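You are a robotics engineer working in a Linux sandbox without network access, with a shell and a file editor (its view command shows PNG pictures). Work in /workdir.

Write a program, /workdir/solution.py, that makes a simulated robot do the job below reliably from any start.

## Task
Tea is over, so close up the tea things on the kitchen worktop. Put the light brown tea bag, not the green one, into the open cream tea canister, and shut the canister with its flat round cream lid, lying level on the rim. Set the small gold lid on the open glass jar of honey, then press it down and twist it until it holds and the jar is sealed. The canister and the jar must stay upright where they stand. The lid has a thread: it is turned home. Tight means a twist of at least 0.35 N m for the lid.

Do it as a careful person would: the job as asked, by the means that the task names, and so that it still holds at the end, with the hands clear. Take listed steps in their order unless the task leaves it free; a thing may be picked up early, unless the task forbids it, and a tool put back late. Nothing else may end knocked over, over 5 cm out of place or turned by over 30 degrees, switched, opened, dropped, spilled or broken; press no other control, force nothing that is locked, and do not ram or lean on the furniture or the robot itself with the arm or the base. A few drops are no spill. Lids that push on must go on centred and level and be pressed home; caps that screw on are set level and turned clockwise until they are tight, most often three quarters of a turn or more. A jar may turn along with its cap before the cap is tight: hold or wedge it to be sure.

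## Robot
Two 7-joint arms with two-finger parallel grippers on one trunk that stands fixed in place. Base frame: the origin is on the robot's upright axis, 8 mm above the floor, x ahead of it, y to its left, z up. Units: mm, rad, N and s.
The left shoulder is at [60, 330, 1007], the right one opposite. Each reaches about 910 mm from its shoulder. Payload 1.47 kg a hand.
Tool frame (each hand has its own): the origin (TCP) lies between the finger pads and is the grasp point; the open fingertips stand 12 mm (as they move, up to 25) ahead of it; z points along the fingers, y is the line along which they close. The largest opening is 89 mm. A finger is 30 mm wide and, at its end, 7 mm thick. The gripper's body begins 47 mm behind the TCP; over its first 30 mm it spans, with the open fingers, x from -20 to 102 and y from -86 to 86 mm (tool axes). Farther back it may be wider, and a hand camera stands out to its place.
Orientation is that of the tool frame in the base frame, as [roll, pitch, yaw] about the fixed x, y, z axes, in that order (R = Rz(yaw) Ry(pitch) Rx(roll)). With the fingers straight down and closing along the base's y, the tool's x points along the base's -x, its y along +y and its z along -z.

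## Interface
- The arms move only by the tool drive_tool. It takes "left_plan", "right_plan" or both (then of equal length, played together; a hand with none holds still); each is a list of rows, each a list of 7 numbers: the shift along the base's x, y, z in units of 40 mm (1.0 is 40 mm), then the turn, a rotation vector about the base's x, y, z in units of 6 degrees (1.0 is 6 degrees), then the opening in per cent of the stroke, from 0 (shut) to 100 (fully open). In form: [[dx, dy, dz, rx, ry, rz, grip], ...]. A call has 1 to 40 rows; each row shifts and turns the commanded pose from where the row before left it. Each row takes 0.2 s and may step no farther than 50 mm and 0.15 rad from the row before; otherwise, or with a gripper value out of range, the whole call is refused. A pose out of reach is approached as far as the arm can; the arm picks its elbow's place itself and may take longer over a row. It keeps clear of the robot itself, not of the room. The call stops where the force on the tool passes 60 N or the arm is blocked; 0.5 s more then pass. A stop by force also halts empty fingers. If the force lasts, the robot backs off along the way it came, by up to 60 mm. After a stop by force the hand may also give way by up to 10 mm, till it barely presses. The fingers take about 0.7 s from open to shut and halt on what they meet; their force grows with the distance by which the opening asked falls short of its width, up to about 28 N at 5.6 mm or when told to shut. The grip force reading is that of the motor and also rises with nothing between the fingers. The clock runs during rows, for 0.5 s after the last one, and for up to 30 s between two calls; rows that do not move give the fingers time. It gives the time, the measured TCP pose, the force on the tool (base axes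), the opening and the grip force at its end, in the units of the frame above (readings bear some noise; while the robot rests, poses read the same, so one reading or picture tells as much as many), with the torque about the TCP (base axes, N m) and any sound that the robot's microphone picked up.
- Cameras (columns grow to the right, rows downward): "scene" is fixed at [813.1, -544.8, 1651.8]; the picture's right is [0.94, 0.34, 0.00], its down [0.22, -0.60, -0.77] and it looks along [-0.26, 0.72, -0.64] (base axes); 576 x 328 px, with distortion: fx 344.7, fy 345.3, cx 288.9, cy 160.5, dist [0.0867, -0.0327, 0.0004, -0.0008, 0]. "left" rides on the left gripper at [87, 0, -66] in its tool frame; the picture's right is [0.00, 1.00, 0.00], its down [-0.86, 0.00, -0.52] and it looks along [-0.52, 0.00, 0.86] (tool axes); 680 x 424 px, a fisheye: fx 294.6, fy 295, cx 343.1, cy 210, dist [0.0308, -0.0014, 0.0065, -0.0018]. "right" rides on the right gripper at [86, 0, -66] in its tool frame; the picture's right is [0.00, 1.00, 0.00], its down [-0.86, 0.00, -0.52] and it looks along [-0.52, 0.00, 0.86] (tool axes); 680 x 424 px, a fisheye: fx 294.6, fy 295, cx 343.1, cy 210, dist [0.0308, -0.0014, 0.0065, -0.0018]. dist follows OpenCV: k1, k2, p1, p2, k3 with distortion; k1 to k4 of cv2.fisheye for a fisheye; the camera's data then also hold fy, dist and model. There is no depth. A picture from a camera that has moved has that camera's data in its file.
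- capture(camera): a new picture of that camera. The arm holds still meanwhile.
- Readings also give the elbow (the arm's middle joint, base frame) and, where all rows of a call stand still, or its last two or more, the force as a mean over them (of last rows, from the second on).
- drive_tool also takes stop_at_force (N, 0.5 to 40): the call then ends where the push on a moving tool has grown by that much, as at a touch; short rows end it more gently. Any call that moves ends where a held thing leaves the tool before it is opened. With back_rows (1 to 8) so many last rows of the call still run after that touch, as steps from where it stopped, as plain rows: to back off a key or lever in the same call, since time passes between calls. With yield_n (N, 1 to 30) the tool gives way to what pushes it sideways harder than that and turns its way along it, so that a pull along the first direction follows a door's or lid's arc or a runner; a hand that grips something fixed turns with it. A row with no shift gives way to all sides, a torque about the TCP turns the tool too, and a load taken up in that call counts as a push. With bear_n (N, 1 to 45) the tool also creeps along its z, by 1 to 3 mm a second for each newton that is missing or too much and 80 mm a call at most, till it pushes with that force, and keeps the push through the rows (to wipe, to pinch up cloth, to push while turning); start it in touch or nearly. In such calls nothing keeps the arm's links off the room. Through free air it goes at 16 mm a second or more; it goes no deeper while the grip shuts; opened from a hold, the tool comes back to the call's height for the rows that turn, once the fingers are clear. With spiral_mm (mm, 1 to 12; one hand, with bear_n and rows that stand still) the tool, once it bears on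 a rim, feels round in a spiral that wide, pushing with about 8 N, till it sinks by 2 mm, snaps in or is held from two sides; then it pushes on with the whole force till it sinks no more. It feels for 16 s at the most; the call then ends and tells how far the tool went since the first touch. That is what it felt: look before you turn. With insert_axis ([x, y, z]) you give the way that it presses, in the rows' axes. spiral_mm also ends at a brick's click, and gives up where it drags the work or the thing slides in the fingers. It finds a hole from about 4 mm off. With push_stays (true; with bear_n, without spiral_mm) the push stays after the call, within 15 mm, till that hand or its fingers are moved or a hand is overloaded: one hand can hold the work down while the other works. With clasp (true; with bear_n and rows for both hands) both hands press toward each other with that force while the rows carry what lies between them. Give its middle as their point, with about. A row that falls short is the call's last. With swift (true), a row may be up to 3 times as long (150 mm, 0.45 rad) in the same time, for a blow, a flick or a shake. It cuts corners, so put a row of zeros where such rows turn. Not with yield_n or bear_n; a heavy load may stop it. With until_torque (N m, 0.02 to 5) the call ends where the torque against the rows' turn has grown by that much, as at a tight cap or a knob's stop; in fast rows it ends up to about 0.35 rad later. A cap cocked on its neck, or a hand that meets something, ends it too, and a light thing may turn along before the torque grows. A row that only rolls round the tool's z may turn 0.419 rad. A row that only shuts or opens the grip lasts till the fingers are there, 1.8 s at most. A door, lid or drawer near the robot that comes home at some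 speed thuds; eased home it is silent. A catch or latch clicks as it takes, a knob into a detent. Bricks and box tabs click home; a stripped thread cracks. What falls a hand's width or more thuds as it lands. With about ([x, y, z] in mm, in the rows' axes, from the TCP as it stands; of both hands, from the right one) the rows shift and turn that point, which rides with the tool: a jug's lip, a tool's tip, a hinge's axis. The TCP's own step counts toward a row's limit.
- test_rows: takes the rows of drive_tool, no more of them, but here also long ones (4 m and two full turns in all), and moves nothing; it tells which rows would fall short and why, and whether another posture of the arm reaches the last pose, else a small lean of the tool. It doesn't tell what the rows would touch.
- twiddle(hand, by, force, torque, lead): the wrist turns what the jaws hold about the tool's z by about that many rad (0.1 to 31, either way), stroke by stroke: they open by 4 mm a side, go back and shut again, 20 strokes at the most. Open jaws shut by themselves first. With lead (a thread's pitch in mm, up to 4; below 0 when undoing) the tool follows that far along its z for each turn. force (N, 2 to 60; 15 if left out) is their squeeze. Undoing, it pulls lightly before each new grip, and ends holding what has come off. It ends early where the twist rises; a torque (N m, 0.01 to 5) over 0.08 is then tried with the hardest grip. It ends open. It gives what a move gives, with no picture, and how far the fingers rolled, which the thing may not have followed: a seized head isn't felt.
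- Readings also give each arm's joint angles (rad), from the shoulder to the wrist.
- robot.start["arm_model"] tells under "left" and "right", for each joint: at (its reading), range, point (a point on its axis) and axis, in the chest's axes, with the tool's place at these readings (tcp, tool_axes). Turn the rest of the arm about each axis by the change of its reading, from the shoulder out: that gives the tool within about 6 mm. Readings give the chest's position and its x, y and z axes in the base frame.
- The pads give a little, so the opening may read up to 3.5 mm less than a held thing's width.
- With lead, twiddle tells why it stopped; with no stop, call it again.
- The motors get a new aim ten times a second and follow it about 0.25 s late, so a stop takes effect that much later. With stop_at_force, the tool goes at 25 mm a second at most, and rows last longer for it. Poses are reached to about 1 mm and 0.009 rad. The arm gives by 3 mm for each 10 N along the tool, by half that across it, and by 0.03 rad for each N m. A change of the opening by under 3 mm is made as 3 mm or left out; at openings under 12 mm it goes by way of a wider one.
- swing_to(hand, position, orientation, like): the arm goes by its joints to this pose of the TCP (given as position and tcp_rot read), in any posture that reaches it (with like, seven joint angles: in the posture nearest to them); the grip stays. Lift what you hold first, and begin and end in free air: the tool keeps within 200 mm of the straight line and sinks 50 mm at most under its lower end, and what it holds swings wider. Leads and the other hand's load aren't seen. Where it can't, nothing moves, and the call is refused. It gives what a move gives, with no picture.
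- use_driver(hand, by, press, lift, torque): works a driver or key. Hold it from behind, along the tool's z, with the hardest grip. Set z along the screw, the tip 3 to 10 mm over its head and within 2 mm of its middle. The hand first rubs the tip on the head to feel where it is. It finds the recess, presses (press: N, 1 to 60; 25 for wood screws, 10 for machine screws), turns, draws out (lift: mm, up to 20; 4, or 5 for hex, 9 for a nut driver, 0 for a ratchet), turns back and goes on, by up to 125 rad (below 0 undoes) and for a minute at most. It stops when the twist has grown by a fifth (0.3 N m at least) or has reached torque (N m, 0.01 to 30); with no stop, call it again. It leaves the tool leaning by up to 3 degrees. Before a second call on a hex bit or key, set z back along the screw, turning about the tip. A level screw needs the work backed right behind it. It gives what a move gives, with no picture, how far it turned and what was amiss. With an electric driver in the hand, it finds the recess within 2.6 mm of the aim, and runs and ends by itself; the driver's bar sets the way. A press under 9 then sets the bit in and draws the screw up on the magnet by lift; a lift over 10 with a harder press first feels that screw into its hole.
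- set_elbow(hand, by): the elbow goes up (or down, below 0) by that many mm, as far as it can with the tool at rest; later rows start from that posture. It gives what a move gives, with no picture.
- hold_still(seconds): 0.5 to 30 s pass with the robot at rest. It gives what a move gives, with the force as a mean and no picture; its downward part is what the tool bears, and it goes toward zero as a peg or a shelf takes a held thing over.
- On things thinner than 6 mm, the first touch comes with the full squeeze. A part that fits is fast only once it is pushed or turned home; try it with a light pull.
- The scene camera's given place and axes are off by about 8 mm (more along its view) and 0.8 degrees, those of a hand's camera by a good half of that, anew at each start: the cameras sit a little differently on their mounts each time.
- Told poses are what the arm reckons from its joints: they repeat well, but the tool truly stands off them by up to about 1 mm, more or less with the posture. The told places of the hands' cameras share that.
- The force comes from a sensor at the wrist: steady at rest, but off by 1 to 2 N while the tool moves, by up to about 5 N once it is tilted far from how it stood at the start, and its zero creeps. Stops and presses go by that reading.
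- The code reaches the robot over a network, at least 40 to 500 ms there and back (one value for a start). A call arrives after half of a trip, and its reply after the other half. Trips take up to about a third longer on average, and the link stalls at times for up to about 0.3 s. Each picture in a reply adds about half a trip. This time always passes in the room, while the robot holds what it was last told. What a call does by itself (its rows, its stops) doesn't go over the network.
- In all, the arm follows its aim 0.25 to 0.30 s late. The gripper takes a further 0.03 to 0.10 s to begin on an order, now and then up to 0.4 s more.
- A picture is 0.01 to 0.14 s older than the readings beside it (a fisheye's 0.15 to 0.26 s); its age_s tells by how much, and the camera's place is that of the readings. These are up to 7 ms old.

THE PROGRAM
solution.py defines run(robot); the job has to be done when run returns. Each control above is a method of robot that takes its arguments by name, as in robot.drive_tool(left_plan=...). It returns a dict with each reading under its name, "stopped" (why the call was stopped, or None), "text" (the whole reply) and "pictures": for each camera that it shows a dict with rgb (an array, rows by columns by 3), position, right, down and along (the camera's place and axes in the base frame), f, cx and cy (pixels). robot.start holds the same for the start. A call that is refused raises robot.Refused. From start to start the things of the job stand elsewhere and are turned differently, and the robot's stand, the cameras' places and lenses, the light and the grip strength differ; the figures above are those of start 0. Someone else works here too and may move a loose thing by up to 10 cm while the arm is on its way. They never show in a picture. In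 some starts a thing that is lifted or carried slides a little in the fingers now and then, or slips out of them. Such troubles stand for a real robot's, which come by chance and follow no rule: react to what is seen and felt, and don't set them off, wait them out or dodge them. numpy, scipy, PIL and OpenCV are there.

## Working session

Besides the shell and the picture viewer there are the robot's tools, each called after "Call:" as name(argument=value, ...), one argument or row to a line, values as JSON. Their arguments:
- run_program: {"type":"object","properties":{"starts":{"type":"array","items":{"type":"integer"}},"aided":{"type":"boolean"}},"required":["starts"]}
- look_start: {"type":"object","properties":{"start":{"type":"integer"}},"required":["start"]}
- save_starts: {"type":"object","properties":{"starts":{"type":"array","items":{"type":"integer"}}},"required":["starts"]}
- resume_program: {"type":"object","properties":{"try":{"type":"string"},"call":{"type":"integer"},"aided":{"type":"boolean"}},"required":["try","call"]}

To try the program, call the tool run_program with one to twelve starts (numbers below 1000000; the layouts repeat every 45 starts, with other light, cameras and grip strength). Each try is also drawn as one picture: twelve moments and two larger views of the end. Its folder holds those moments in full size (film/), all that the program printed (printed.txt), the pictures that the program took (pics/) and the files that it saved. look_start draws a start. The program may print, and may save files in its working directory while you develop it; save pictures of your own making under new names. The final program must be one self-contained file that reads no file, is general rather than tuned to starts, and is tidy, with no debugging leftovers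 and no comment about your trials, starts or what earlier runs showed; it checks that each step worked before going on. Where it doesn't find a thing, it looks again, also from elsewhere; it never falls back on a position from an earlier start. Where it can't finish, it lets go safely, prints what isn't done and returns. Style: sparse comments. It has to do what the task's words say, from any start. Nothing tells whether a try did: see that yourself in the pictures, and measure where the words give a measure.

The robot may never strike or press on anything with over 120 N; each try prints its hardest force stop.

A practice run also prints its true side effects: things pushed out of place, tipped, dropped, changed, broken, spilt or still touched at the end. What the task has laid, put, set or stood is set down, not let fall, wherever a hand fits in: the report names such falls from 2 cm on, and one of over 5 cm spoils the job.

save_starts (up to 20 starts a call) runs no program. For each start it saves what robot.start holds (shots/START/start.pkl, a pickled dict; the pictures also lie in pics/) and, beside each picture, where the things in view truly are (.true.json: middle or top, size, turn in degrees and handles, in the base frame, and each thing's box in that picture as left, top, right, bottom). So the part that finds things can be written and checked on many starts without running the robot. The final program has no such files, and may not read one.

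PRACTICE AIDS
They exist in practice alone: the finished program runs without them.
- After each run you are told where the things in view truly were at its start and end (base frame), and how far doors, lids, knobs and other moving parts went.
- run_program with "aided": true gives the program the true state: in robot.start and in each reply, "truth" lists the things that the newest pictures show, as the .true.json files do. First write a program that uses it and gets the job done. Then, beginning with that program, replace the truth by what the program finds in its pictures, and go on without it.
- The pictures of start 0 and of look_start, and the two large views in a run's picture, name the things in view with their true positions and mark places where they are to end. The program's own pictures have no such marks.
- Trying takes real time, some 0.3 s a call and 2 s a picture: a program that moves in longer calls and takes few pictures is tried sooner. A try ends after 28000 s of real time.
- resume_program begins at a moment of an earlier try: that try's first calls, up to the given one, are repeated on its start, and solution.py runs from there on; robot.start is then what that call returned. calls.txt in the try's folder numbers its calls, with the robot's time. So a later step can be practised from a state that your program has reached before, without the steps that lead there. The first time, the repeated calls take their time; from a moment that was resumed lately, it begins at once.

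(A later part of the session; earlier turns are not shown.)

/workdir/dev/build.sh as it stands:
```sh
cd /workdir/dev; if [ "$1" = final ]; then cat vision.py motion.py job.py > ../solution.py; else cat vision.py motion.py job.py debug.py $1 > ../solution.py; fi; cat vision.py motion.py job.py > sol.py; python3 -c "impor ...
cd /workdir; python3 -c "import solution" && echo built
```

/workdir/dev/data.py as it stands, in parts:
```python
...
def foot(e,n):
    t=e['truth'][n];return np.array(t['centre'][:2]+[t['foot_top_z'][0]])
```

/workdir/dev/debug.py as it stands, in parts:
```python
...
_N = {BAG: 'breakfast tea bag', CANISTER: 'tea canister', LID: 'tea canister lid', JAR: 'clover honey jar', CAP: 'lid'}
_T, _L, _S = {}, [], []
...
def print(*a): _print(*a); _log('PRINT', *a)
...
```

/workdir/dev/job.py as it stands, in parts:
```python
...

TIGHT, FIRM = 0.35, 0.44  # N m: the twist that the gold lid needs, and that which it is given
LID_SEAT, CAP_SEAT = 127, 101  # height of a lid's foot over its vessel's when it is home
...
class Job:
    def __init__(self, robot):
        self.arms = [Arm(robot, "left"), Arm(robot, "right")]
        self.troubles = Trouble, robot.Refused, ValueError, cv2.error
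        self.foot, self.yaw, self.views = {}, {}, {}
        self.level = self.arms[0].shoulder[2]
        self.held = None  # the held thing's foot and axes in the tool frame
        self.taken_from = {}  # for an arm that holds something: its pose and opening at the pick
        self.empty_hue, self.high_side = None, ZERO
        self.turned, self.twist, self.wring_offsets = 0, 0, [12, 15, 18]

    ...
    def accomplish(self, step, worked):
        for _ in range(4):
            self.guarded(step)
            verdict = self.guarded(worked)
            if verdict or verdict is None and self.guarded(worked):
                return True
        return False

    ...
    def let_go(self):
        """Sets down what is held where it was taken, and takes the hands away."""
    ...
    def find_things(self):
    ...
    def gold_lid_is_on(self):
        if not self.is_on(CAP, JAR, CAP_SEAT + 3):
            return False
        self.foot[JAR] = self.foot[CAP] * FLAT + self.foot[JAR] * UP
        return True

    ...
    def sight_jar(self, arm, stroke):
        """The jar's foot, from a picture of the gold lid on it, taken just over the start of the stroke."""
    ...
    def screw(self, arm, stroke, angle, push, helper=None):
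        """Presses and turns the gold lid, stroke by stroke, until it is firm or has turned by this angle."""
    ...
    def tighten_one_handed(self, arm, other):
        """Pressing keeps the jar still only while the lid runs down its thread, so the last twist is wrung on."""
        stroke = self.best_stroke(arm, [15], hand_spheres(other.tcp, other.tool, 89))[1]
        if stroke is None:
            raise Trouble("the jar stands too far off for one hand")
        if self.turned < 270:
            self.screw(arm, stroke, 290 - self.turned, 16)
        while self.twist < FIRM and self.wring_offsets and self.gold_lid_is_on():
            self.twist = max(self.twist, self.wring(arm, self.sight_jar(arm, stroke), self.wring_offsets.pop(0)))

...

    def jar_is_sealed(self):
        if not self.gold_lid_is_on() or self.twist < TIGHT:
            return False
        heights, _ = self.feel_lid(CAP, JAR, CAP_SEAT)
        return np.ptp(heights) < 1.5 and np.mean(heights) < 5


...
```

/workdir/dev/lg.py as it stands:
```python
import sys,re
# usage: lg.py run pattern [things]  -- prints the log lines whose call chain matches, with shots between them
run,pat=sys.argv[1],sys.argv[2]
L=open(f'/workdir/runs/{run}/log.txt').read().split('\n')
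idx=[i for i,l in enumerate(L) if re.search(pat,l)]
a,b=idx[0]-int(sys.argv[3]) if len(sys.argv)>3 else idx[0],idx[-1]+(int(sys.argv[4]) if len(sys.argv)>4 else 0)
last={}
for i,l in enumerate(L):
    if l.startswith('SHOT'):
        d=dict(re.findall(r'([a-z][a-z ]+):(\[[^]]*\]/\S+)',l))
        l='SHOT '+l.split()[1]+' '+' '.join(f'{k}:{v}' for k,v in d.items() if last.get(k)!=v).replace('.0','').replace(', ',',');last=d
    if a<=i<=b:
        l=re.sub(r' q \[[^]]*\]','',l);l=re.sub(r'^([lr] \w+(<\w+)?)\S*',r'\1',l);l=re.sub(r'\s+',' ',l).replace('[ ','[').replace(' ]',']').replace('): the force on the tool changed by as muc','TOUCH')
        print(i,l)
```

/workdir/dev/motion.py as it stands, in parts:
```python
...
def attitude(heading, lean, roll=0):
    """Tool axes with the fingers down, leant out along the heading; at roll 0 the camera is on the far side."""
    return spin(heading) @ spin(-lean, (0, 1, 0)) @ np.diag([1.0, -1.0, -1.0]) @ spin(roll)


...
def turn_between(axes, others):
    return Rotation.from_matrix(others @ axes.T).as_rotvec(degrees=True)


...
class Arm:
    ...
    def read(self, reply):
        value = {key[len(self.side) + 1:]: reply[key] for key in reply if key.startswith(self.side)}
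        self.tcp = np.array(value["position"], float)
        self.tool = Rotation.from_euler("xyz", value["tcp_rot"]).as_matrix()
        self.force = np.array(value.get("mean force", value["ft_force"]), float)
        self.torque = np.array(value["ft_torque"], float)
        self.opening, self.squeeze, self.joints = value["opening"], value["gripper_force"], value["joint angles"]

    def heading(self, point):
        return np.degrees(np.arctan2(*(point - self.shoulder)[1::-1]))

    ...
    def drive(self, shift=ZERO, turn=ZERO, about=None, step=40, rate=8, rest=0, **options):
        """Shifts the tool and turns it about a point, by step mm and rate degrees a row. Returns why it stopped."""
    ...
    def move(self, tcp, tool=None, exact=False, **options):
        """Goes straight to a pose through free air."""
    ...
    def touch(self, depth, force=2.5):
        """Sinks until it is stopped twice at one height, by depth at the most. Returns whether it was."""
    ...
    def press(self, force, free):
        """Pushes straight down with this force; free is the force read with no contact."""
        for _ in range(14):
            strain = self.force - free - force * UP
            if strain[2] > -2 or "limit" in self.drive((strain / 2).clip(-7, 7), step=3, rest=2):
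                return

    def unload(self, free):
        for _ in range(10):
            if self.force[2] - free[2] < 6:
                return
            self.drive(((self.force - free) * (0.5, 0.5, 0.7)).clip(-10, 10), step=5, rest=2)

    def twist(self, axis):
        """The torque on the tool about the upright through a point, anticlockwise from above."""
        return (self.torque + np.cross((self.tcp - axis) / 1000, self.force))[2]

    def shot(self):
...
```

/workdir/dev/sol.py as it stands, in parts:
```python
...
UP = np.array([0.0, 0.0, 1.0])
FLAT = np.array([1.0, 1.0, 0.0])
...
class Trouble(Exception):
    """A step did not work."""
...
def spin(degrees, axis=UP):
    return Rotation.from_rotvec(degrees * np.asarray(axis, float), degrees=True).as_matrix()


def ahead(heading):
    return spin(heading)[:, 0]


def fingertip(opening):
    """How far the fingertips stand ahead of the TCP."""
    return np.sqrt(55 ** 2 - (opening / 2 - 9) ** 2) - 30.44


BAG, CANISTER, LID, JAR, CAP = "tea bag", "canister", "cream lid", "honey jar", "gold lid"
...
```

```bash
cd /workdir/dev; sed -n 296,318p job.py; cat vision.py
```

```text
    def is_on(self, name, vessel, height):
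        """Whether a lid is seen on its vessel; both may have been moved."""
        seat = self.foot[vessel] + height * UP
        views = self.views_of(self.arm_for(vessel), seat)
        if not any(self.note(views, name, seat, reach) for reach in (24, 130)):
            return False
        if apart(self.foot[name], seat) > 24:
            self.foot[vessel] = self.foot[name] * FLAT + self.foot[vessel] * UP
            seat = self.foot[vessel] + height * UP
            return self.note(self.views_of(self.arm_for(vessel), seat), name, seat, 24)
        return True

    def fingertips_on(self, arm, point):
        heading, lean = arm.heading(point), self.least_lean(arm, point + 30 * ahead(arm.heading(point)), 25)
        return pinch_pose(point + 2 * ahead(heading), heading, lean, 0)

    def push_down(self, arm, tcp, tool, force=0):
        """Touches or presses with shut fingers at a pose. Returns how far above it they first touched."""
        arm.move(tcp + 16 * UP, tool)
        free = arm.force
        if not arm.touch(26, 3):
            raise Trouble("the fingers found no lid")
        height = arm.tcp[2] - tcp[2]
"""Closes up the tea things: tea bag into the canister, cream lid on, gold lid screwed onto the honey jar.

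Lengths are in mm and angles in degrees. A thing's foot is the middle of its underside.
"""
from contextlib import suppress
from itertools import combinations, product

import cv2
import numpy as np
from scipy.spatial.distance import cdist
from scipy.spatial.transform import Rotation

UP = np.array([0.0, 0.0, 1.0])
FLAT = np.array([1.0, 1.0, 0.0])
ZERO = np.zeros(3)


class Trouble(Exception):
    """A step did not work."""


def unit(v):
    return v / np.linalg.norm(v, axis=-1, keepdims=True)


def apart(a, b):
    return np.linalg.norm((a - b) * FLAT, axis=-1)


def spin(degrees, axis=UP):
    return Rotation.from_rotvec(degrees * np.asarray(axis, float), degrees=True).as_matrix()


def ahead(heading):
    return spin(heading)[:, 0]


def fingertip(opening):
    """How far the fingertips stand ahead of the TCP."""
    return np.sqrt(55 ** 2 - (opening / 2 - 9) ** 2) - 30.44


BAG, CANISTER, LID, JAR, CAP = "tea bag", "canister", "cream lid", "honey jar", "gold lid"
SIZE = {BAG: (32, 7), CANISTER: (50, 135), LID: (50, 26), JAR: (34, 113), CAP: (29, 15)}  # radius, height
RING = np.array([ahead(a) for a in range(0, 360, 5)])
SIDES = np.repeat(RING[::18], 15, axis=0)
SQUARE = 22.3 * SIDES + np.tile(np.linspace(-19, 19, 15), 4)[:, None] * np.cross(UP, SIDES)

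# Outline, its outward normals, its height over the foot, and 1 if brighter inside, -1 if darker, 0 if either.
EDGES = {
    BAG: [(SQUARE, SIDES, 5, 0)],
    CANISTER: [(48.3 * RING, RING, 135, 1), (45.5 * RING, RING, 135, -1)],
    LID: [(49.5 * RING, RING, 21, 1)],
    JAR: [(29.2 * RING, RING, 96.5, 1), (24.7 * RING, RING, 96.5, -1)],
    CAP: [(28.6 * RING, RING, 15, 1)],
}
CORNERS = {LID: [(46, 26), (49.7, 22), (49.8, 11.3)], CAP: [(27, 15), (28.7, 13), (29, 0)]}  # radius, height
LEAST_SCORE = {BAG: 0.45, CANISTER: 0.36, LID: 0.55, JAR: 0.33, CAP: 0.55}
LEAST_SHARE = {BAG: 0.7, CANISTER: 0.36, LID: 0.55, JAR: 0.42, CAP: 0.62}

# Silhouette edges of a finger, from the middle of its pad's front edge.
FINGER_EDGES = [
    ((16, 2.5, -1.4), (16, 5.9, -1.4)),
    ((16, 6.86, -2), (16, 6.86, -11)),
    ((-12, 0, -0.24), (11, 0, -0.24)),
    ((-14.5, 0, -28), (-14.5, 0, -2)),
    ((8.1, 13.75, -12), (8.1, 13.75, -29)),
]


# ---------------------------------------------------------------- seeing

class View:
    """A hand camera's picture. mount corrects the camera's told pose: a shift and a turn in its own axes."""

    def __init__(self, picture, tcp, tool, opening, mount=None):
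        self.lens, self.tcp, self.tool, self.opening = picture, tcp, tool, opening
        self.rgb = cv2.GaussianBlur(np.float32(picture["rgb"]), (0, 0), 0.6)
        self.eye = np.array(picture["position"], float)
        self.axes = np.array([picture[k] for k in ("right", "down", "along")], float).T
        self.free = np.zeros(self.rgb.shape[:2], np.float32)
        cv2.circle(self.free[3:-50], (int(picture["cx"]), int(picture["cy"])), int(1.1 * picture["f"]), 1, -1)
        if mount is not None:
            self.eye, self.axes = self.eye + self.axes @ mount[:3], self.axes @ spin(1, mount[3:])
            self.hide_fingers()
        room = np.log(self.rgb[::4, ::4][self.free[::4, ::4] > 0] + 30)
        warmth = room[:, 0] - room[:, 2]
        self.wood = np.median(room[warmth >= np.percentile(warmth, 80)], axis=0)

    def hide_fingers(self):
        plate, knuckle = [(-1, 1), (8, 1), (15, -12), (15, -40), (-1, -40)], [(5, -36), (45, -55), (45, -70), (-10, -70)]
        for side, part in product((1, -1), (plate, knuckle)):
            corners = [(x, side * (self.opening / 2 + y), fingertip(self.opening) + z)
                       for x in (-16, 16) for y, z in part]
            pixels = self.project(self.tcp + corners @ self.tool.T)
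            cv2.fillConvexPoly(self.free, cv2.convexHull(np.int32(pixels)), 0)

    def project(self, points):
        q = (points - self.eye) @ self.axes
        r = np.hypot(q[..., 0], q[..., 1]) + 1e-9
        t = np.minimum(np.arctan2(r, q[..., 2]), 1.5)
        s = t * np.polyval([*self.lens["dist"][3::-1], 1], t * t) / r
        return q[..., :2] * s[..., None] * (self.lens["f"], self.lens["fy"]) + (self.lens["cx"], self.lens["cy"])

    def sample(self, pixels):
        """The colours at a 2D array of pixels, and which of them show the room."""
        pixels = np.float32(pixels)
        return (cv2.remap(self.rgb, pixels, None, cv2.INTER_LINEAR),
                cv2.remap(self.free, pixels, None, cv2.INTER_NEAREST))

    def rectify(self, grid):
        rgb, free = self.sample(self.project(grid))
        return np.log(rgb + 30), free

    def tint(self, centre, reach):
        """A patch's log colour against the worktop's wood, its unevenness and the share of it in view."""
        image, free = self.rectify(plane(centre, reach, reach / 6))
        patch = image[free == free.max()]
        return np.median(patch, axis=0) - self.wood, patch[:, 1].std(), free.mean()


def plane(centre, reach, cell):
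    steps = np.arange(-reach, reach + 0.1, cell)
    return centre + np.stack(np.meshgrid(steps, steps, 0), -1)[:, :, 0]


def fit(views, trace, start, spread, reaches=(5, 3, 2)):
    """Fits the numbers from which trace(numbers, view) gives edges (points, tangents, signs) to the pictures.

    Returns them with each picture's share of edge points that lie on an edge.
    """
    numbers = np.array(start, float)
    for reach in reaches:
        marks = [nearest_edges(view, *trace(numbers, view), reach) for view in views]

        def misses(x):
            return np.array([((view.project(trace(x, view)[0]) - goals) * normals).sum(1)
                             for view, (goals, normals, _, _) in zip(views, marks)])

        strength, seen = (np.array([mark[i] for mark in marks]) for i in (2, 3))
        for _ in range(4):
            miss = misses(numbers)
            trust = strength / np.hypot(1, 4 * miss / reach)
            slopes = [((misses(numbers + d) - miss) * trust).ravel() / 1e-3 for d in 1e-3 * np.eye(len(numbers))]
            numbers -= np.linalg.lstsq(np.vstack([np.transpose(slopes), np.diag(1 / np.array(spread))]),
                                       np.r_[(miss * trust).ravel(), (numbers - start) / spread], rcond=None)[0]
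    return numbers, (strength * (np.abs(misses(numbers)) < 1.3)).sum(1) / np.maximum(seen.sum(1), 24)


def nearest_edges(view, points, tangents, signs, reach):
    """For each edge point: the picture's edge across from it, the normal, that edge's strength, whether in view."""
    offsets = np.arange(-reach - 1, reach + 1.01, 0.1)
    pixels = view.project(points)
    normals = unit(view.project(points + 0.1 * tangents) - pixels + 1e-9)[:, ::-1] * (-1, 1)
    rgb, free = view.sample(pixels[:, None] + normals[:, None] * offsets[:, None])
    drop = -np.gradient(cv2.GaussianBlur(rgb, (31, 1), 5), 0.1, axis=1)
    edge = np.where(signs[:, None], signs[:, None] * drop[..., 1], np.sqrt((drop ** 2).mean(2))).clip(0)
    edge *= (edge >= np.roll(edge, 1, 1)) & (edge > np.roll(edge, -1, 1)) & (np.abs(offsets) <= reach)
    best = (edge * np.exp(-(offsets / reach) ** 2)).argmax(1)
    seen = free.min(1)
    return pixels + normals * offsets[best, None], normals, seen * (edge[range(len(best)), best] / 4).clip(0, 1), seen


def calibrate(shots):
    """Finds how the camera sits on its mount from the outlines of the fingers."""
    views = [View(*shot) for shot in shots]
    tcp = np.mean([(v.tcp - v.eye) @ v.axes for v in views], axis=0)
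    tool = np.mean([v.axes.T @ v.tool for v in views], axis=0)
    finger = np.vstack([np.linspace(a, b, 9) for a, b in FINGER_EDGES])
    along = np.repeat([unit(np.subtract(a, b)) for a, b in FINGER_EDGES], 9, axis=0)

    def trace(mount, view):
        points = finger + (0, view.opening / 2, fingertip(view.opening))
        points, tangents = np.vstack([points, points * (1, -1, 1)]), np.vstack([along, along * (-1, 1, -1)])
        to_room = spin(1, mount[3:]) @ view.axes.T
        return view.eye + (tcp + points @ tool.T - mount[:3]) @ to_room, tangents @ tool.T @ to_room, -np.ones(90)

    shifts, contrast = np.array(list(product(range(-12, 13), range(-12, 13), range(-24, 25, 2))), float), 0
    for view in views:
        points, tangents, signs = trace(np.zeros(6), view)
        normals = nearest_edges(view, points, tangents, signs, 1)[1]
        pixels = view.project(points - (shifts @ view.axes.T)[:, None])
        outside, inside = (view.sample(pixels + d * normals)[0].sum(2) + 30 for d in (2, -2))
        contrast += np.log(outside / inside).clip(-0.7, 0.7).mean(1)
    mount, shares = fit(views, trace, [*shifts[contrast.argmax()], 0, 0, 0], [9, 9, 9, 0.7, 0.7, 0.7], (4, 2, 1.5))
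    if shares.mean() < 0.5:
        raise Trouble("a hand camera does not show its fingers")
    return mount


def worktop_height(pairs):
    """The height of the plane on which pairs of pictures agree best."""
    def agreement(height):
        total = 0
        for pair in pairs:
            grid = plane(pair[0].eye * FLAT + (150, 0, height), 330, 3)
            (a, free_a), (b, free_b) = (view.rectify(grid) for view in pair)
            a, b = (np.tanh(30 * (cv2.GaussianBlur(i, (0, 0), 1) - cv2.GaussianBlur(i, (0, 0), 3))) for i in (a, b))
            total += ((a * b).sum(2) * free_a * free_b).sum()
        return total

    rough = max(range(760, 1060, 8), key=agreement)
    return max(range(rough - 6, rough + 7, 2), key=agreement)


def edge_field(view, grid):
    """Edge directions on a plane, as complex numbers with and without the sense of the edge, and what is in view."""
    image, free = view.rectify(grid)
    image = cv2.GaussianBlur(image, (0, 0), 0.7)
    slope = (cv2.Sobel(image, -1, 1, 0) + 1j * cv2.Sobel(image, -1, 0, 1)) / 8
    signed, unsigned = slope[..., 1], (slope ** 2).mean(2)
    return free * signed / (np.abs(signed) + 0.015), free * unsigned / (np.abs(unsigned) + 0.015 ** 2), free


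def along_outline(field, outline, weights):
    """For each cell, the weighted mean of a field over an outline (in cells) around it."""
    half = int(np.abs(outline).max()) + 2
    kernel = np.zeros((2 * half + 1,) * 2, np.complex64)
    np.add.at(kernel, tuple(np.rint(outline[:, 1::-1]).astype(int).T + half), weights / len(outline))
    return sum(cv2.filter2D(np.float32(part(field)), -1, part(kernel).copy(), borderType=cv2.BORDER_CONSTANT)
               for part in (np.real, np.imag))


def candidates(views, name, centre, reach, cell=2.0):
    """Yields the likeliest places (score, foot, yaw) of a thing that stands at the centre's height."""
    grid = plane(centre, reach + SIZE[name][0], cell)
    yaws = np.arange(0, 90, 7.5) if name == BAG else [0]
    total, weight = np.zeros((2, len(yaws), *grid.shape[:2]))
    for view, (outline, normals, height, sign) in product(views, EDGES[name]):
        signed, unsigned, free = edge_field(view, grid + height * UP)
        steep = unit(view.eye - grid)[..., 2] ** 4
        for i, yaw in enumerate(yaws):
            cells, outward = outline @ spin(yaw).T / cell, normals @ spin(yaw).T @ (1, 1j, 0)
            score, seen = along_outline(unsigned, cells, outward ** 2), along_outline(free, cells, 1)
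            if sign:
                score = (score + along_outline(signed, cells, -sign * outward)) / 2
            total[i] += steep * seen * score
            weight[i] += steep * seen * np.maximum(seen, 0.8) + 0.02 / len(views)
    scores = total / weight
    for _ in range(12):
        i, row, column = np.unravel_index(scores.argmax(), scores.shape)
        if scores[i, row, column] < LEAST_SCORE[name]:
            return
        yield scores[i, row, column], grid[row, column], yaws[i]
        scores[:, apart(grid, grid[row, column]) < 15] = -1


def lid_edges(name, foot, axes, eye):
    """The outline of a lid's chamfered disc as seen from eye."""
    local, (radius, height) = (eye - foot) @ axes, CORNERS[name][1]
    corner = np.digitize(np.degrees(np.arctan2(RING @ local - radius, local[2] - height)), (-45, 0))
    radius, height = np.array(CORNERS[name])[corner].T
    return foot + (radius[:, None] * RING + height[:, None] * UP) @ axes.T, np.cross(UP, RING) @ axes.T


def edges(name, foot, axes, view):
    if name in CORNERS:  # the gold lid mirrors the hand, so it may be darker than what lies around it
        return *lid_edges(name, foot, axes, view.eye), np.full(len(RING), int(name == LID))
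    parts = [(foot + (outline + height * UP) @ axes.T, np.cross(UP, normals) @ axes.T, np.full(len(outline), sign))
             for outline, normals, height, sign in EDGES[name]]
    return [np.concatenate(p) for p in zip(*parts)]


def refine(views, name, foot, yaw, play=3.0):
    """Foot, yaw and edge shares of an upright thing; play is how freely its height may change."""
    x, shares = fit(views, lambda x, view: edges(name, x[:3], spin(x[3]), view),
                    [*foot, yaw], [10, 10, play, 10 if name == BAG else 0.01])
    return x[:3], x[3], shares


def colour_fits(view, name, foot):
    height, reach = {BAG: (6, 12), CANISTER: (134, 26), LID: (26, 26), JAR: (58, 15), CAP: (15, 15)}[name]
    (red, green, blue), uneven, seen = view.tint(foot + height * UP, reach)
    return seen > 0.7 and {BAG: green > 0.15 and blue - green > 0.15 and 0.008 < uneven < 0.06,
                           CANISTER: green > -0.45 and blue - green > 0,
                           LID: green > 0.25 and blue - green > 0.15 and uneven < 0.06,
                           JAR: green < 0.1 and red - green > -0.22,
                           CAP: green > 0.08 and blue - green < 0.6 and uneven < 0.12}[name]


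def stands_out(view, foot, yaw):
    """Whether a square differs from its surroundings on most of its sides."""
    (inside, outside), _ = view.rectify(foot + 5 * UP + np.array([SQUARE - 4 * SIDES, SQUARE + 4 * SIDES]) @ spin(yaw).T)
    return np.percentile(np.linalg.norm(inside - outside, axis=1), 30) > 0.08


def detect(views, name, centre, reach):
    """All that has a thing's shape and colour near centre: (quality, foot, yaw), the best first."""
    found = []
    for score, foot, yaw in candidates(views, name, centre, reach):
        top = foot + SIZE[name][1] * UP
        steep = sorted(views, key=lambda view: -unit(view.eye - foot)[2] * view.tint(top, 20)[2])[:3]
        if any(colour_fits(view, name, foot) for view in steep[:2]):
            foot, yaw, shares = refine(steep, name, foot, yaw, 3 if len(steep) > 1 else 0.3)
            if shares.max() > LEAST_SHARE[name] and (name != BAG or stands_out(steep[shares.argmax()], foot, yaw)):
                found.append((score * shares.max(), foot, yaw))
    return sorted(found, key=lambda item: -item[0])


def fit_tilted(views, name, foot, axes, about, spread):
    """Foot, axes and edge share of a thing that may have shifted and tilted (in its own axes) about a point."""
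    def pose(x):
        turn = spin(1, axes[:, :2] @ x[3:])
        return about + turn @ (foot - about) + axes @ x[:3], turn @ axes

    x, shares = fit(views, lambda x, view: edges(name, *pose(x), view), np.zeros(5), spread, (8, 5, 3, 2))
    return *pose(x), shares.mean()


def floor_hue(view, foot):
    """How red and dark the inside of the canister is, place by place."""
    grid = plane(foot + 6 * UP, 44, 1)
    hue = view.rectify(grid)[0] @ np.float32([1, -1.3, 0])
    return cv2.GaussianBlur(hue, (0, 0), 2.5)[apart(grid, foot) < 38.9]
```

```bash
cd /workdir/dev; cat s.sh l.sh; cat x7.py; ls ../ | tail -30; ls ../tries 2>/dev/null | tail -8; ls ../runs 2>/dev/null | tail
```

```text
python3 /workdir/dev/summ.py $1 | sed -E 's/plan [^|]*\| //g; s/Done. The gold lid took a twist of//; s/Trouble: //g; s/hue \S+ \| //; s/ \| /|/g'
# l.sh run from to
python3 /workdir/dev/lg.py $1 . 2>/dev/null | awk -v a=$2 -v b=$3 '$1>=a && $1<=b' | sed -E 's/ Tz \S+//; s/: the force on.*/T/; s/<(lay|set)_on\w+//; /SHOT [0-9]+ ?$/d' | if [ "$4" = p ]; then sed -E 's/ d \[[^]]*\]//'; else sed -E 's/ p \[[^]]*\]//'; fi | cut -c1-160

def _run(robot):
    job = Job(robot); left, arm = job.arms
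    arm.shot(); jar = _true(JAR); arm.grip = 70
    tcp, tool = pinch_pose(jar + 104.5 * UP, arm.heading(jar), 15, 57)
    arm.move(tcp + 40 * UP, tool); arm.move(tcp, tool, exact=True); arm.jaws(0); arm.move(tcp + 110 * UP, step=10)
    arm.move(np.array([400, -500, arm.tcp[2]]), step=15)
    new = np.array([520, -170, jar[2] + 110]); axis = new + 104.5 * UP
    arm.move(*pinch_pose(axis + (-100, -80, 0), -20, 15, 57), step=15); arm.move(*pinch_pose(axis, -20, 15, 57), step=15, exact=True)
    h = left.heading(new); t = attitude(h, 75); left.grip = 89
    left.swing(new + 90 * UP - 110 * ahead(h), t); left.move(new + 46 * UP - 80 * ahead(h), t); left.move(new + 46 * UP - 5 * ahead(h), t, step=8); print(left.jaws(0))
    arm.jaws(68); idle = arm.twist(axis); arm.jaws(0); out = []
    for k in range(14):
        arm.drive(ZERO, -3 * UP, axis, rate=1, rest=2); arm.shot(); w = arm.twist(axis) - idle
        out.append('%d:%.0f' % ((_T['lid']['yaw'] - _T[_N[JAR]]['yaw']) % 360, 100 * w))
        if w > 0.7: break
    print(*out); job.arms.clear()
dev
pics
runs
shots
solution.py
start0
060_start217
061_start91
062_start217
063_start91
064_start217
065_start91
066_start217
067_start46
068_start217
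069_start46
```

```bash
cd /workdir/dev; python3 - <<'EOF'
import re
s=open('job.py').read()
s=s.replace("TIGHT, FIRM = 0.35, 0.44","TIGHT, FIRM = 0.35, 0.5")
s=s.replace("self.turned, self.twist, self.wring_offsets = 0, 0, [12, 15, 18]","self.turned, self.twist = 0, 0")
a=s.index("        while self.twist < FIRM and self.wring_offsets")
b=s.index("    def jar_is_sealed")
new='''        if self.twist < TIGHT and self.gold_lid_is_on():
            self.twist = self.wring(arm, self.sight_jar(arm, stroke), 13.5)

    def wring(self, arm, jar, offset):
        """Cants the open jaws like a wrench, one finger on the lid and one on the jar, both off their axis.

        The push that holds the jar down goes through the lid. Returns the twist between the lid and the jar.
        """
        way, axes = ahead(arm.heading(jar)), spin(arm.heading(jar) + 30)
        beside_jar, beside_lid = np.sqrt(np.square([34, 28.3]) - offset ** 2)
        drop = np.sqrt(89 ** 2 + 8 ** 2 - (beside_jar + beside_lid) ** 2)
        cant = np.degrees(np.arctan2(drop, beside_jar + beside_lid) - np.arctan2(8, 89))
        on_lid, hinge = jar + axes @ (-offset, -beside_lid, 115), axes[:, 0]
        tool = spin(-cant, hinge) @ axes @ attitude(0, 0)
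        tcp, arm.grip = on_lid - tool @ (15, 44.5, fingertip(89) - 8), 89
        for shift in (0, 6, 80), (0, 6, 10), (0, -2, 6):
            arm.move(tcp + axes @ shift, tool, exact=True)
        free, idle = arm.force, arm.moment(on_lid)
        if not arm.touch(16):
            raise Trouble("the finger missed the gold lid")
        pressing = dict(bear_n=45, insert_axis=[0, 0, -1], push_stays=True)
        arm.press(10, free)
        arm.drive(-6 * way, step=0.7, rest=8, **pressing)
        for _ in range(6):
            arm.drive(0.4 * (arm.force - free) * FLAT, -1.7 * hinge, on_lid - drop / 2 * UP, rate=0.5, rest=2, **pressing)
        couple = (arm.moment(on_lid) - idle) @ hinge
        for _ in range(3):  # the cant and the push have to ease together, or the jar tips
            arm.drive(10 * UP + 2 * way, 2 * hinge, jar, rate=0.3)
        arm.unload(free)
        arm.drive(turn=turn_between(arm.tool, tool) + 4 * hinge, about=on_lid, rate=1)
        arm.move(arm.tcp + axes @ (0, 8, 80), step=5)
        return couple * offset / drop

'''
s=s[:a]+new+s[b:]
open('job.py','w').write(s)
m=open('motion.py').read()
m=m.replace('''    def twist(self, axis):
        """The torque on the tool about the upright through a point, anticlockwise from above."""
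        return (self.torque + np.cross((self.tcp - axis) / 1000, self.force))[2]
''','''    def moment(self, point):
        return self.torque + np.cross((self.tcp - point) / 1000, self.force)

    def twist(self, axis):
        """The torque on the tool about the upright through a point, anticlockwise from above."""
        return self.moment(axis)[2]
''')
open('motion.py','w').write(m)
EOF
cat > x3.py <<'EOF'

def _run(robot):
    job = Job(robot)
    job.find_things()
    print(job.accomplish(job.set_on_gold_lid, job.gold_lid_is_on), 'rel', (_T['lid']['yaw'] - _T[_N[JAR]]['yaw']) % 360)
    print(job.accomplish(job.tighten_gold_lid, job.jar_is_sealed), job.twist, 'rel', (_T['lid']['yaw'] - _T[_N[JAR]]['yaw']) % 360)
    job.let_go()
EOF
sh build.sh x3.py
```

```text
built
```

Call:
run_program(
  starts=[316,352,361,397],
  aided=true,
)

```text
start 316: the program ran to its end; ended at 366 s after 201 calls; force stops 0; side effects: none; picture: runs/070_start316/film.png
truly, at the start (base frame, mm): breakfast tea bag middle [615.0, -384.0, 914.0], turned -50.0 degrees; tea canister middle [715.0, -470.0, 978.0], turned -50.0 degrees; tea canister lid middle [750.0, -310.0, 924.0], turned -50.0 degrees; clover honey jar middle [504.0, -610.0, 967.0], turned 160.0 degrees
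truly, at the end (base frame, mm): breakfast tea bag middle [615.0, -384.0, 914.0], turned -50.0 degrees; tea canister middle [715.0, -470.0, 978.0], turned -50.0 degrees; tea canister lid middle [750.0, -310.0, 924.0], turned -50.0 degrees; clover honey jar middle [498.0, -617.0, 967.0], turned 127.0 degrees; lid middle [498.0, -617.0, 1020.0], turned 24.0 degrees
truly, parts that move: front right ring knob turns from 0 (shut) to 165 (open) degrees: 0 at the start, 0 to 0 on the way, 0 at the end; back right ring knob turns from 0 (shut) to 165 (open) degrees: 0 at the start, 0 to 0 on the way, 0 at the end; top oven dial turns from 0 (shut) to 200 (open) degrees: 0 at the start, 0 to 0 on the way, 0 at the end
True rel 166.0
True 0.5222515687330394 rel 257.0

start 352: the program ran to its end; ended at 368 s after 204 calls; force stops 0; side effects: none; picture: runs/070_start352/film.png
truly, at the start (base frame, mm): breakfast tea bag middle [577.0, -369.0, 919.0], turned -47.0 degrees; tea canister middle [681.0, -450.0, 983.0], turned -47.0 degrees; tea canister lid middle [708.0, -288.0, 928.0], turned -47.0 degrees; clover honey jar middle [496.0, -667.0, 972.0], turned -79.0 degrees
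truly, at the end (base frame, mm): breakfast tea bag middle [577.0, -369.0, 919.0], turned -47.0 degrees; tea canister middle [681.0, -450.0, 983.0], turned -47.0 degrees; tea canister lid middle [708.0, -288.0, 928.0], turned -47.0 degrees; clover honey jar middle [495.0, -672.0, 972.0], turned -112.0 degrees; lid middle [495.0, -672.0, 1024.0], turned 32.0 degrees
truly, parts that move: front right ring knob turns from 0 (shut) to 165 (open) degrees: 0 at the start, 0 to 0 on the way, 0 at the end; top oven dial turns from 0 (shut) to 200 (open) degrees: 0 at the start, 0 to 0 on the way, 0 at the end
True rel 55.0
True 0.5302676952195311 rel 145.0

start 361: the program ran to its end; ended at 348 s after 201 calls; force stops 0; side effects: none; picture: runs/070_start361/film.png
truly, at the start (base frame, mm): breakfast tea bag middle [615.0, -384.0, 914.0], turned -50.0 degrees; tea canister middle [715.0, -470.0, 978.0], turned -50.0 degrees; tea canister lid middle [750.0, -310.0, 924.0], turned -50.0 degrees; clover honey jar middle [504.0, -610.0, 967.0], turned 160.0 degrees
truly, at the end (base frame, mm): breakfast tea bag middle [615.0, -384.0, 914.0], turned -50.0 degrees; tea canister middle [715.0, -470.0, 978.0], turned -50.0 degrees; tea canister lid middle [750.0, -310.0, 924.0], turned -50.0 degrees; clover honey jar middle [505.0, -609.0, 967.0], turned 126.0 degrees; lid middle [505.0, -609.0, 1020.0], turned 23.0 degrees
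truly, parts that move: front right ring knob turns from 0 (shut) to 165 (open) degrees: 0 at the start, 0 to 0 on the way, 0 at the end; back right ring knob turns from 0 (shut) to 165 (open) degrees: 0 at the start, 0 to 0 on the way, 0 at the end; top oven dial turns from 0 (shut) to 200 (open) degrees: 0 at the start, 0 to 0 on the way, 0 at the end
True rel 167.0
True 0.531414463242412 rel 257.0

start 397: the program ran to its end; ended at 386 s after 219 calls; force stops 0; side effects: none; picture: runs/070_start397/film.png
truly, at the start (base frame, mm): breakfast tea bag middle [578.0, -369.0, 919.0], turned -47.0 degrees; tea canister middle [681.0, -450.0, 983.0], turned -47.0 degrees; tea canister lid middle [708.0, -288.0, 928.0], turned -47.0 degrees; clover honey jar middle [496.0, -667.0, 972.0], turned -79.0 degrees
truly, at the end (base frame, mm): breakfast tea bag middle [578.0, -369.0, 919.0], turned -47.0 degrees; tea canister middle [681.0, -450.0, 983.0], turned -47.0 degrees; tea canister lid middle [708.0, -288.0, 928.0], turned -47.0 degrees; clover honey jar middle [491.0, -667.0, 972.0], turned -107.0 degrees; lid middle [491.0, -667.0, 1024.0], turned 38.0 degrees
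truly, parts that move: front right ring knob turns from 0 (shut) to 165 (open) degrees: 0 at the start, 0 to 0 on the way, 0 at the end; top oven dial turns from 0 (shut) to 200 (open) degrees: 0 at the start, 0 to 0 on the way, 0 at the end; kettle lid turns from 0 (shut) to 82 (open) degrees: -0 at the start, -0 to -0 on the way, -0 at the end; microwave power dial turns from 0 (shut) to 180 (open) degrees: 180 at the start, 180 to 180 on the way, 180 at the end; cutlery unit left drawer slides from 0 (shut) to 417 (open) mm: 0 at the start, 0 to 0 on the way, 0 at the end; microwave timer dial turns from 0 (shut) to 300 (open) degrees: -0 at the start, -0 to -0 on the way, -0 at the end; cutlery unit right drawer slides from 0 (shut) to 417 (open) mm: 0 at the start, 0 to 0 on the way, 0 at the end; kettle switch turns from 0 (shut) to 14 (open) degrees: -0 at the start, -0 to -0 on the way, -0 at the end
True rel 55.0
True 0.495703534715915 rel 145.0
```

```bash
cd /workdir/runs; for r in 070_start316 070_start352 070_start361 070_start397; do echo $r; grep -E "SHOT|make_stroke [0-9]|CALL wring" $r/log.txt | sed -E 's/(tea bag|canister|cream lid):\[[^]]*\]\S*//g' | tail -19 | grep -v "^R" | cut -c1-130 | awk 'NR>=3 && NR<=18'; done
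```

```text
070_start316
SHOT 12    honey jar:[504.0, -610.0, 967.0]/160.0/0 gold lid:[326.0, -692.0, 918.0]/-50.0/0
SHOT 13    honey jar:[504.0, -610.0, 967.0]/160.0/0 gold lid:[449.0, -576.0, 1056.0]/-32.0/0
SHOT 14    honey jar:[502.0, -610.0, 967.0]/161.0/0 gold lid:[502.0, -610.0, 1023.0]/-33.0/0
SHOT 15    honey jar:[502.0, -610.0, 967.0]/161.0/0 gold lid:[502.0, -610.0, 1023.0]/-33.0/0
SHOT 16    honey jar:[502.0, -610.0, 967.0]/161.0/0 gold lid:[502.0, -610.0, 1023.0]/-33.0/0
CALL make_stroke 0:-2
CALL make_stroke 55:4
CALL make_stroke 110:3
CALL make_stroke 166:1
CALL make_stroke 220:5
CALL make_stroke 276:6
SHOT 17    honey jar:[498.0, -608.0, 967.0]/117.0/0 gold lid:[498.0, -608.0, 1020.0]/35.0/0
SHOT 18    honey jar:[498.0, -608.0, 967.0]/117.0/0 gold lid:[498.0, -608.0, 1020.0]/35.0/0
SHOT 19    honey jar:[498.0, -608.0, 967.0]/117.0/0 gold lid:[498.0, -608.0, 1020.0]/35.0/0
CALL wring 13.5:52
SHOT 20    honey jar:[498.0, -617.0, 967.0]/127.0/0 gold lid:[498.0, -617.0, 1020.0]/24.0/0
070_start352
SHOT 12    honey jar:[496.0, -667.0, 972.0]/-79.0/0 gold lid:[304.0, -691.0, 923.0]/-47.0/0
SHOT 13    honey jar:[496.0, -667.0, 972.0]/-79.0/0 gold lid:[445.0, -628.0, 1061.0]/-24.0/0
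SHOT 14    honey jar:[495.0, -666.0, 972.0]/-79.0/0 gold lid:[495.0, -666.0, 1027.0]/-24.0/0
SHOT 15    honey jar:[495.0, -666.0, 972.0]/-79.0/0 gold lid:[495.0, -666.0, 1027.0]/-24.0/0
SHOT 16    honey jar:[495.0, -666.0, 972.0]/-79.0/0 gold lid:[495.0, -666.0, 1027.0]/-24.0/0
CALL make_stroke 0:2
CALL make_stroke 55:2
CALL make_stroke 110:2
CALL make_stroke 165:3
CALL make_stroke 220:6
CALL make_stroke 275:-1
SHOT 17    honey jar:[491.0, -665.0, 972.0]/-119.0/0 gold lid:[491.0, -665.0, 1025.0]/46.0/0
SHOT 18    honey jar:[491.0, -665.0, 972.0]/-119.0/0 gold lid:[491.0, -665.0, 1025.0]/46.0/0
SHOT 19    honey jar:[491.0, -665.0, 972.0]/-119.0/0 gold lid:[491.0, -665.0, 1025.0]/46.0/0
CALL wring 13.5:53
SHOT 20    honey jar:[495.0, -672.0, 972.0]/-113.0/0 gold lid:[495.0, -672.0, 1024.0]/32.0/0
070_start361
SHOT 14    honey jar:[504.0, -610.0, 967.0]/160.0/0 gold lid:[326.0, -692.0, 918.0]/-50.0/0
SHOT 15    honey jar:[504.0, -610.0, 967.0]/160.0/0 gold lid:[448.0, -574.0, 1056.0]/-32.0/0
SHOT 16    honey jar:[503.0, -608.0, 967.0]/160.0/0 gold lid:[503.0, -608.0, 1023.0]/-33.0/0
SHOT 17    honey jar:[503.0, -608.0, 967.0]/160.0/0 gold lid:[503.0, -608.0, 1023.0]/-33.0/0
SHOT 18    honey jar:[503.0, -608.0, 967.0]/160.0/0 gold lid:[503.0, -608.0, 1023.0]/-33.0/0
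CALL make_stroke 0:-4
CALL make_stroke 55:2
CALL make_stroke 110:-0
CALL make_stroke 166:4
CALL make_stroke 220:5
CALL make_stroke 275:4
SHOT 19    honey jar:[500.0, -605.0, 967.0]/116.0/0 gold lid:[500.0, -605.0, 1020.0]/37.0/0
SHOT 20    honey jar:[500.0, -605.0, 967.0]/116.0/0 gold lid:[500.0, -605.0, 1020.0]/37.0/0
SHOT 21    honey jar:[500.0, -605.0, 967.0]/116.0/0 gold lid:[500.0, -605.0, 1020.0]/37.0/0
CALL wring 13.5:53
SHOT 22    honey jar:[505.0, -609.0, 967.0]/126.0/0 gold lid:[505.0, -609.0, 1020.0]/23.0/0
070_start397
SHOT 18    honey jar:[496.0, -667.0, 972.0]/-79.0/0 gold lid:[304.0, -691.0, 923.0]/-47.0/0
SHOT 19    honey jar:[496.0, -667.0, 972.0]/-79.0/0 gold lid:[445.0, -628.0, 1063.0]/-25.0/0
SHOT 20    honey jar:[493.0, -666.0, 972.0]/-80.0/0 gold lid:[493.0, -666.0, 1027.0]/-25.0/0
SHOT 21    honey jar:[493.0, -666.0, 972.0]/-80.0/0 gold lid:[493.0, -666.0, 1027.0]/-25.0/0
SHOT 22    honey jar:[493.0, -666.0, 972.0]/-80.0/0 gold lid:[493.0, -666.0, 1027.0]/-25.0/0
CALL make_stroke 0:3
CALL make_stroke 55:-0
CALL make_stroke 110:1
CALL make_stroke 165:5
CALL make_stroke 220:1
CALL make_stroke 275:-3
SHOT 23    honey jar:[488.0, -663.0, 972.0]/-113.0/0 gold lid:[488.0, -663.0, 1025.0]/46.0/0
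SHOT 24    honey jar:[488.0, -663.0, 972.0]/-113.0/0 gold lid:[488.0, -663.0, 1025.0]/46.0/0
SHOT 25    honey jar:[488.0, -663.0, 972.0]/-113.0/0 gold lid:[488.0, -663.0, 1025.0]/46.0/0
CALL wring 13.5:50
SHOT 26    honey jar:[491.0, -667.0, 972.0]/-107.0/0 gold lid:[491.0, -667.0, 1024.0]/38.0/0
```

```bash
cd /workdir/dev; python3 - <<'EOF'
s=open('job.py').read()
s=s.replace('''        if self.turned < 270:
            self.screw(arm, stroke, 290 - self.turned, 16)
''','''        self.screw(arm, stroke, max(270 - self.turned, 25), 16)
''')
open('job.py','w').write(s)
EOF
cat > x8.py <<'EOF'

def _run(robot):
    job = Job(robot)
    job.find_things()
    rel = lambda: (_T['lid']['yaw'] - _T[_N[JAR]]['yaw']) % 360
    print(job.accomplish(job.set_on_gold_lid, job.gold_lid_is_on)); r0 = rel()
    job.turned = 45 if job.foot[JAR][1] < -640 else 80
    def sealed():
        r = job.jar_is_sealed(); print(r, '%.2f' % job.twist, 'short', (rel() - r0 - 90 + 20) % 360 - 20, _T[_N[JAR]]['centre']); return r
    print(job.accomplish(job.tighten_gold_lid, sealed))
    job.let_go()
EOF
sh build.sh x8.py
```

```text
built
```

Call:
run_program(
  starts=[316,352],
  aided=true,
)

```text
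start 316: the program ran to its end; ended at 422 s after 232 calls; force stops 0; side effects: none; picture: runs/071_start316/film.png
truly, at the start (base frame, mm): breakfast tea bag middle [615.0, -384.0, 914.0], turned -50.0 degrees; tea canister middle [715.0, -470.0, 978.0], turned -50.0 degrees; tea canister lid middle [750.0, -310.0, 924.0], turned -50.0 degrees; clover honey jar middle [504.0, -610.0, 967.0], turned 160.0 degrees
truly, at the end (base frame, mm): breakfast tea bag middle [615.0, -384.0, 914.0], turned -50.0 degrees; tea canister middle [715.0, -470.0, 978.0], turned -50.0 degrees; tea canister lid middle [750.0, -310.0, 924.0], turned -50.0 degrees; clover honey jar middle [508.0, -612.0, 967.0], turned 172.0 degrees; lid middle [508.0, -612.0, 1020.0], turned 70.0 degrees
truly, parts that move: front right ring knob turns from 0 (shut) to 165 (open) degrees: 0 at the start, 0 to 0 on the way, 0 at the end; back right ring knob turns from 0 (shut) to 165 (open) degrees: 0 at the start, 0 to 0 on the way, 0 at the end; top oven dial turns from 0 (shut) to 200 (open) degrees: 0 at the start, 0 to 0 on the way, 0 at the end
True
False 0.06 short 46.0 [504.0, -608.0, 967.0]
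True 0.49 short 0.0 [508.0, -612.0, 967.0]
True

start 352: the program ran to its end; ended at 436 s after 242 calls; force stops 0; side effects: none; picture: runs/071_start352/film.png
truly, at the start (base frame, mm): breakfast tea bag middle [577.0, -369.0, 919.0], turned -47.0 degrees; tea canister middle [681.0, -450.0, 983.0], turned -47.0 degrees; tea canister lid middle [708.0, -288.0, 928.0], turned -47.0 degrees; clover honey jar middle [496.0, -667.0, 972.0], turned -79.0 degrees
truly, at the end (base frame, mm): breakfast tea bag middle [577.0, -369.0, 919.0], turned -47.0 degrees; tea canister middle [681.0, -450.0, 983.0], turned -47.0 degrees; tea canister lid middle [708.0, -288.0, 928.0], turned -47.0 degrees; clover honey jar middle [499.0, -676.0, 972.0], turned -97.0 degrees; lid middle [499.0, -676.0, 1024.0], turned 47.0 degrees
truly, parts that move: front right ring knob turns from 0 (shut) to 165 (open) degrees: 0 at the start, 0 to 0 on the way, 0 at the end; top oven dial turns from 0 (shut) to 200 (open) degrees: 0 at the start, 0 to 0 on the way, 0 at the end
True
False 0.09 short 20.0 [499.0, -670.0, 972.0]
True 0.50 short 0.0 [499.0, -676.0, 972.0]
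True
```

```bash
cd /workdir/runs; for r in 071_start316 071_start352; do echo $r; grep -E "wring" $r/log.txt | sed -E 's/ q \[.*\]//; s/<tighten\S*//; s/ Tz.*G \S+//; s/ p \[[^]]*\]//' | awk 'NR>=5 && NR<=22' | cut -c1-100; done
```

```text
071_start316
r touch<wring<g d [ 0.1  0.1 -6.6] F [-0.5 -0.6  0.7] d): the force on the tool changed by as mu
r touch<wring<g d [0. 0. 0.] F [-0.7 -0.6  0.8] ): the force on the tool changed by as muc
r press<wring<g d [ 0.7 -0.2 -0.4] F [-2.4  0.5  7. ] 
r press<wring<g d [ 0.1  0.  -0.1] F [-1.  -0.3  8.4] 
r wring<g d [-0.5  1.9 -2.6] F [-4.2 -3.1 44.6] 
r wring<g d [-0.4  0.4 -0.5] F [-2.9 -1.3 44.7] 
r wring<g d [-1.1  0.8 -1.2] F [-2.6 -0.1 44.8] 
r wring<g d [-0.9  0.5 -1. ] F [-3.1  0.9 44.5] 
r wring<g d [-1.2  0.3 -1. ] F [-3.4  1.2 43.8] 
r wring<g d [-1.1  0.7 -1.2] F [-3.4  1.4 44.5] 
r wring<g d [ -8.5  -0.8 -31.5] F [-0.4  0.5  2.6] 
r wring<g d [ 0.1 -3.1  5.1] F [-0.5 -0.5  0.1] 
r wring<g d [ 2.1 -2.7 11.2] F [-1.1 -0.1 -0.3] 
r wring<g d [ 1.1 -3.5  9.2] F [-0.3 -0.4 -0.1] 
r wring<g d [0.  5.6 3.6] F [-0.5 -0.4  0. ] 
r move<wring<g d [ 0.   8.6 80.1] F [-0.3 -0.4  0. ] 
CALL wring 13.5:6
r move<wring<g d [-29.8  17.5  -4.3] F [-0.6 -0.4 -0.1] 
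071_start352
r move<wring<g d [ 1.9 -0.2  1.1] F [-1.6 -0.4  1.6] 
r move<wring<g d [-2.9 -7.6 -5.2] F [-1.7 -0.5  1.7] 
r move<wring<g d [ 1.7 -0.5  0.4] F [-1.5 -0.3  1.4] 
r move<wring<g d [-0.9 -0.2  0. ] F [-1.7 -0.4  1.6] 
r touch<wring<g d [ 0.2 -0.3 -5.1] F [-1.9 -0.7  2.7] d): the force on the tool changed by as mu
r touch<wring<g d [ 0.1  0.  -0.1] F [-2.5 -0.8  2.9] ): the force on the tool changed by as muc
r press<wring<g d [ 0.5  0.1 -0.6] F [-2.1 -1.2  8.7] 
r press<wring<g d [ 0.   0.  -0.1] F [-2.9 -0.9 10.9] 
r wring<g d [ 0.7  1.3 -2.5] F [-5.6 -2.  45. ] 
r wring<g d [-1.2  0.4 -0.9] F [-4.8 -0.8 44.3] 
r wring<g d [-1.2  0.4 -0.7] F [-6.1  1.4 44.9] 
r wring<g d [-1.7  0.5 -1.4] F [-6.   0.7 45. ] 
r wring<g d [-1.3  0.4 -1.2] F [-5.3 -0.6 45.2] 
r wring<g d [-2.5 -0.1 -3.4] F [-5.6  0.1 44.4] 
r wring<g d [ -7.    2.1 -32.4] F [-2.5  1.9  6.2] 
r wring<g d [ 0.2 -3.3  3.9] F [-2.9 -0.1  3.8] 
r wring<g d [ 1.9 -3.5 10.4] F [-1.8 -0.1  1.8] 
r wring<g d [ 1.6 -3.2  9.4] F [-1.8 -0.3  1.5] 
```

```bash
cd /workdir/dev; python3 - <<'EOF'
s=open('job.py').read()
s=s.replace('''        for _ in range(6):
            arm.drive(0.4 * (arm.force - free) * FLAT, -1.7 * hinge, on_lid - drop / 2 * UP, rate=0.5, rest=2, **pressing)
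''','''        for _ in range(6):
            strain = arm.force - free
            if strain[2] > 25:  # the finger runs off a lid that is still loose
                arm.drive(0.4 * strain * FLAT, -1.7 * hinge, on_lid - drop / 2 * UP, rate=0.5, rest=2, **pressing)
''')
s=s.replace('''        if self.twist < TIGHT and self.gold_lid_is_on():
            self.twist = self.wring(arm, self.sight_jar(arm, stroke), 13.5)
''','''        if self.gold_lid_is_on():
            self.twist = max(self.twist, self.wring(arm, self.sight_jar(arm, stroke), 13.5))
''')
open('job.py','w').write(s)
EOF
cp job.py job_v72.py; sh build.sh; awk 'length>120' job.py motion.py vision.py
```

```text
built
        plate, knuckle = [(-1, 1), (8, 1), (15, -12), (15, -40), (-1, -40)], [(5, -36), (45, -55), (45, -70), (-10, -70)]
    (inside, outside), _ = view.rectify(foot + 5 * UP + np.array([SQUARE - 4 * SIDES, SQUARE + 4 * SIDES]) @ spin(yaw).T)
```

```bash
cd /workdir/runs; for r in 045_* 053_* 054_*; do echo -n "$r "; grep -E "CALL make_stroke" $r/log.txt | sed 's/CALL make_stroke//' | tail -4 | tr -d '\n'; echo; done
```

```text
045_start225  110:8 164:-0 220:3 272:55
045_start228  110:-3 165:-2 220:-17 259:77
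045_start229  110:2 165:2 220:-4 272:51
045_start230  110:2 165:3 220:-1 265:56
045_start232  110:-1 165:2 220:-1 271:50
045_start234  111:2 165:-6 220:1 272:51
045_start235  110:7 165:-2 220:0 267:54
045_start236  110:-3 165:-0 220:6 275:57
045_start237  110:7 165:-5 220:-5 257:51
045_start238  110:2 165:2 220:0 276:79
045_start96  150:1 200:5 250:5 271:63
045_start98  111:9 165:-1 221:0 271:57
053_start237  110:-5 165:1 220:1 259:47
053_start284  110:1 165:-2 219:3 274:54
053_start285  110:4 164:-5 219:-13 262:51
053_start286  110:4 165:3 220:-7 264:57
053_start287  110:-2 164:-8 220:-9 273:68
053_start288  150:-0 200:2 250:2 269:55
053_start290  110:-1 165:-3 220:3 269:74
053_start291  134:-1 179:-3 224:3 260:74
053_start292  110:-2 165:-1 220:-1 275:65
053_start293  135:3 180:4 225:5 266:49
053_start295  165:2 220:9 272:36 277:55
053_start297  100:4 150:6 200:20 250:49
054_start299  110:-1 165:4 220:3 271:52
054_start300  110:-0 165:-2 220:0 274:63
054_start301 
054_start302  110:5 165:5 219:-4 255:49
054_start303  200:-2 225:6 250:22 268:53
054_start305  110:-4 165:2 220:2 273:71
054_start306  165:1 220:1 274:40 279:71
054_start308  110:2 165:4 220:39 273:82
054_start309  109:1 164:2 219:4 273:60
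054_start311  110:1 165:-6 220:2 264:62
054_start313  150:2 200:1 250:18 269:69
054_start317  170:1 204:3 240:3 271:81
```

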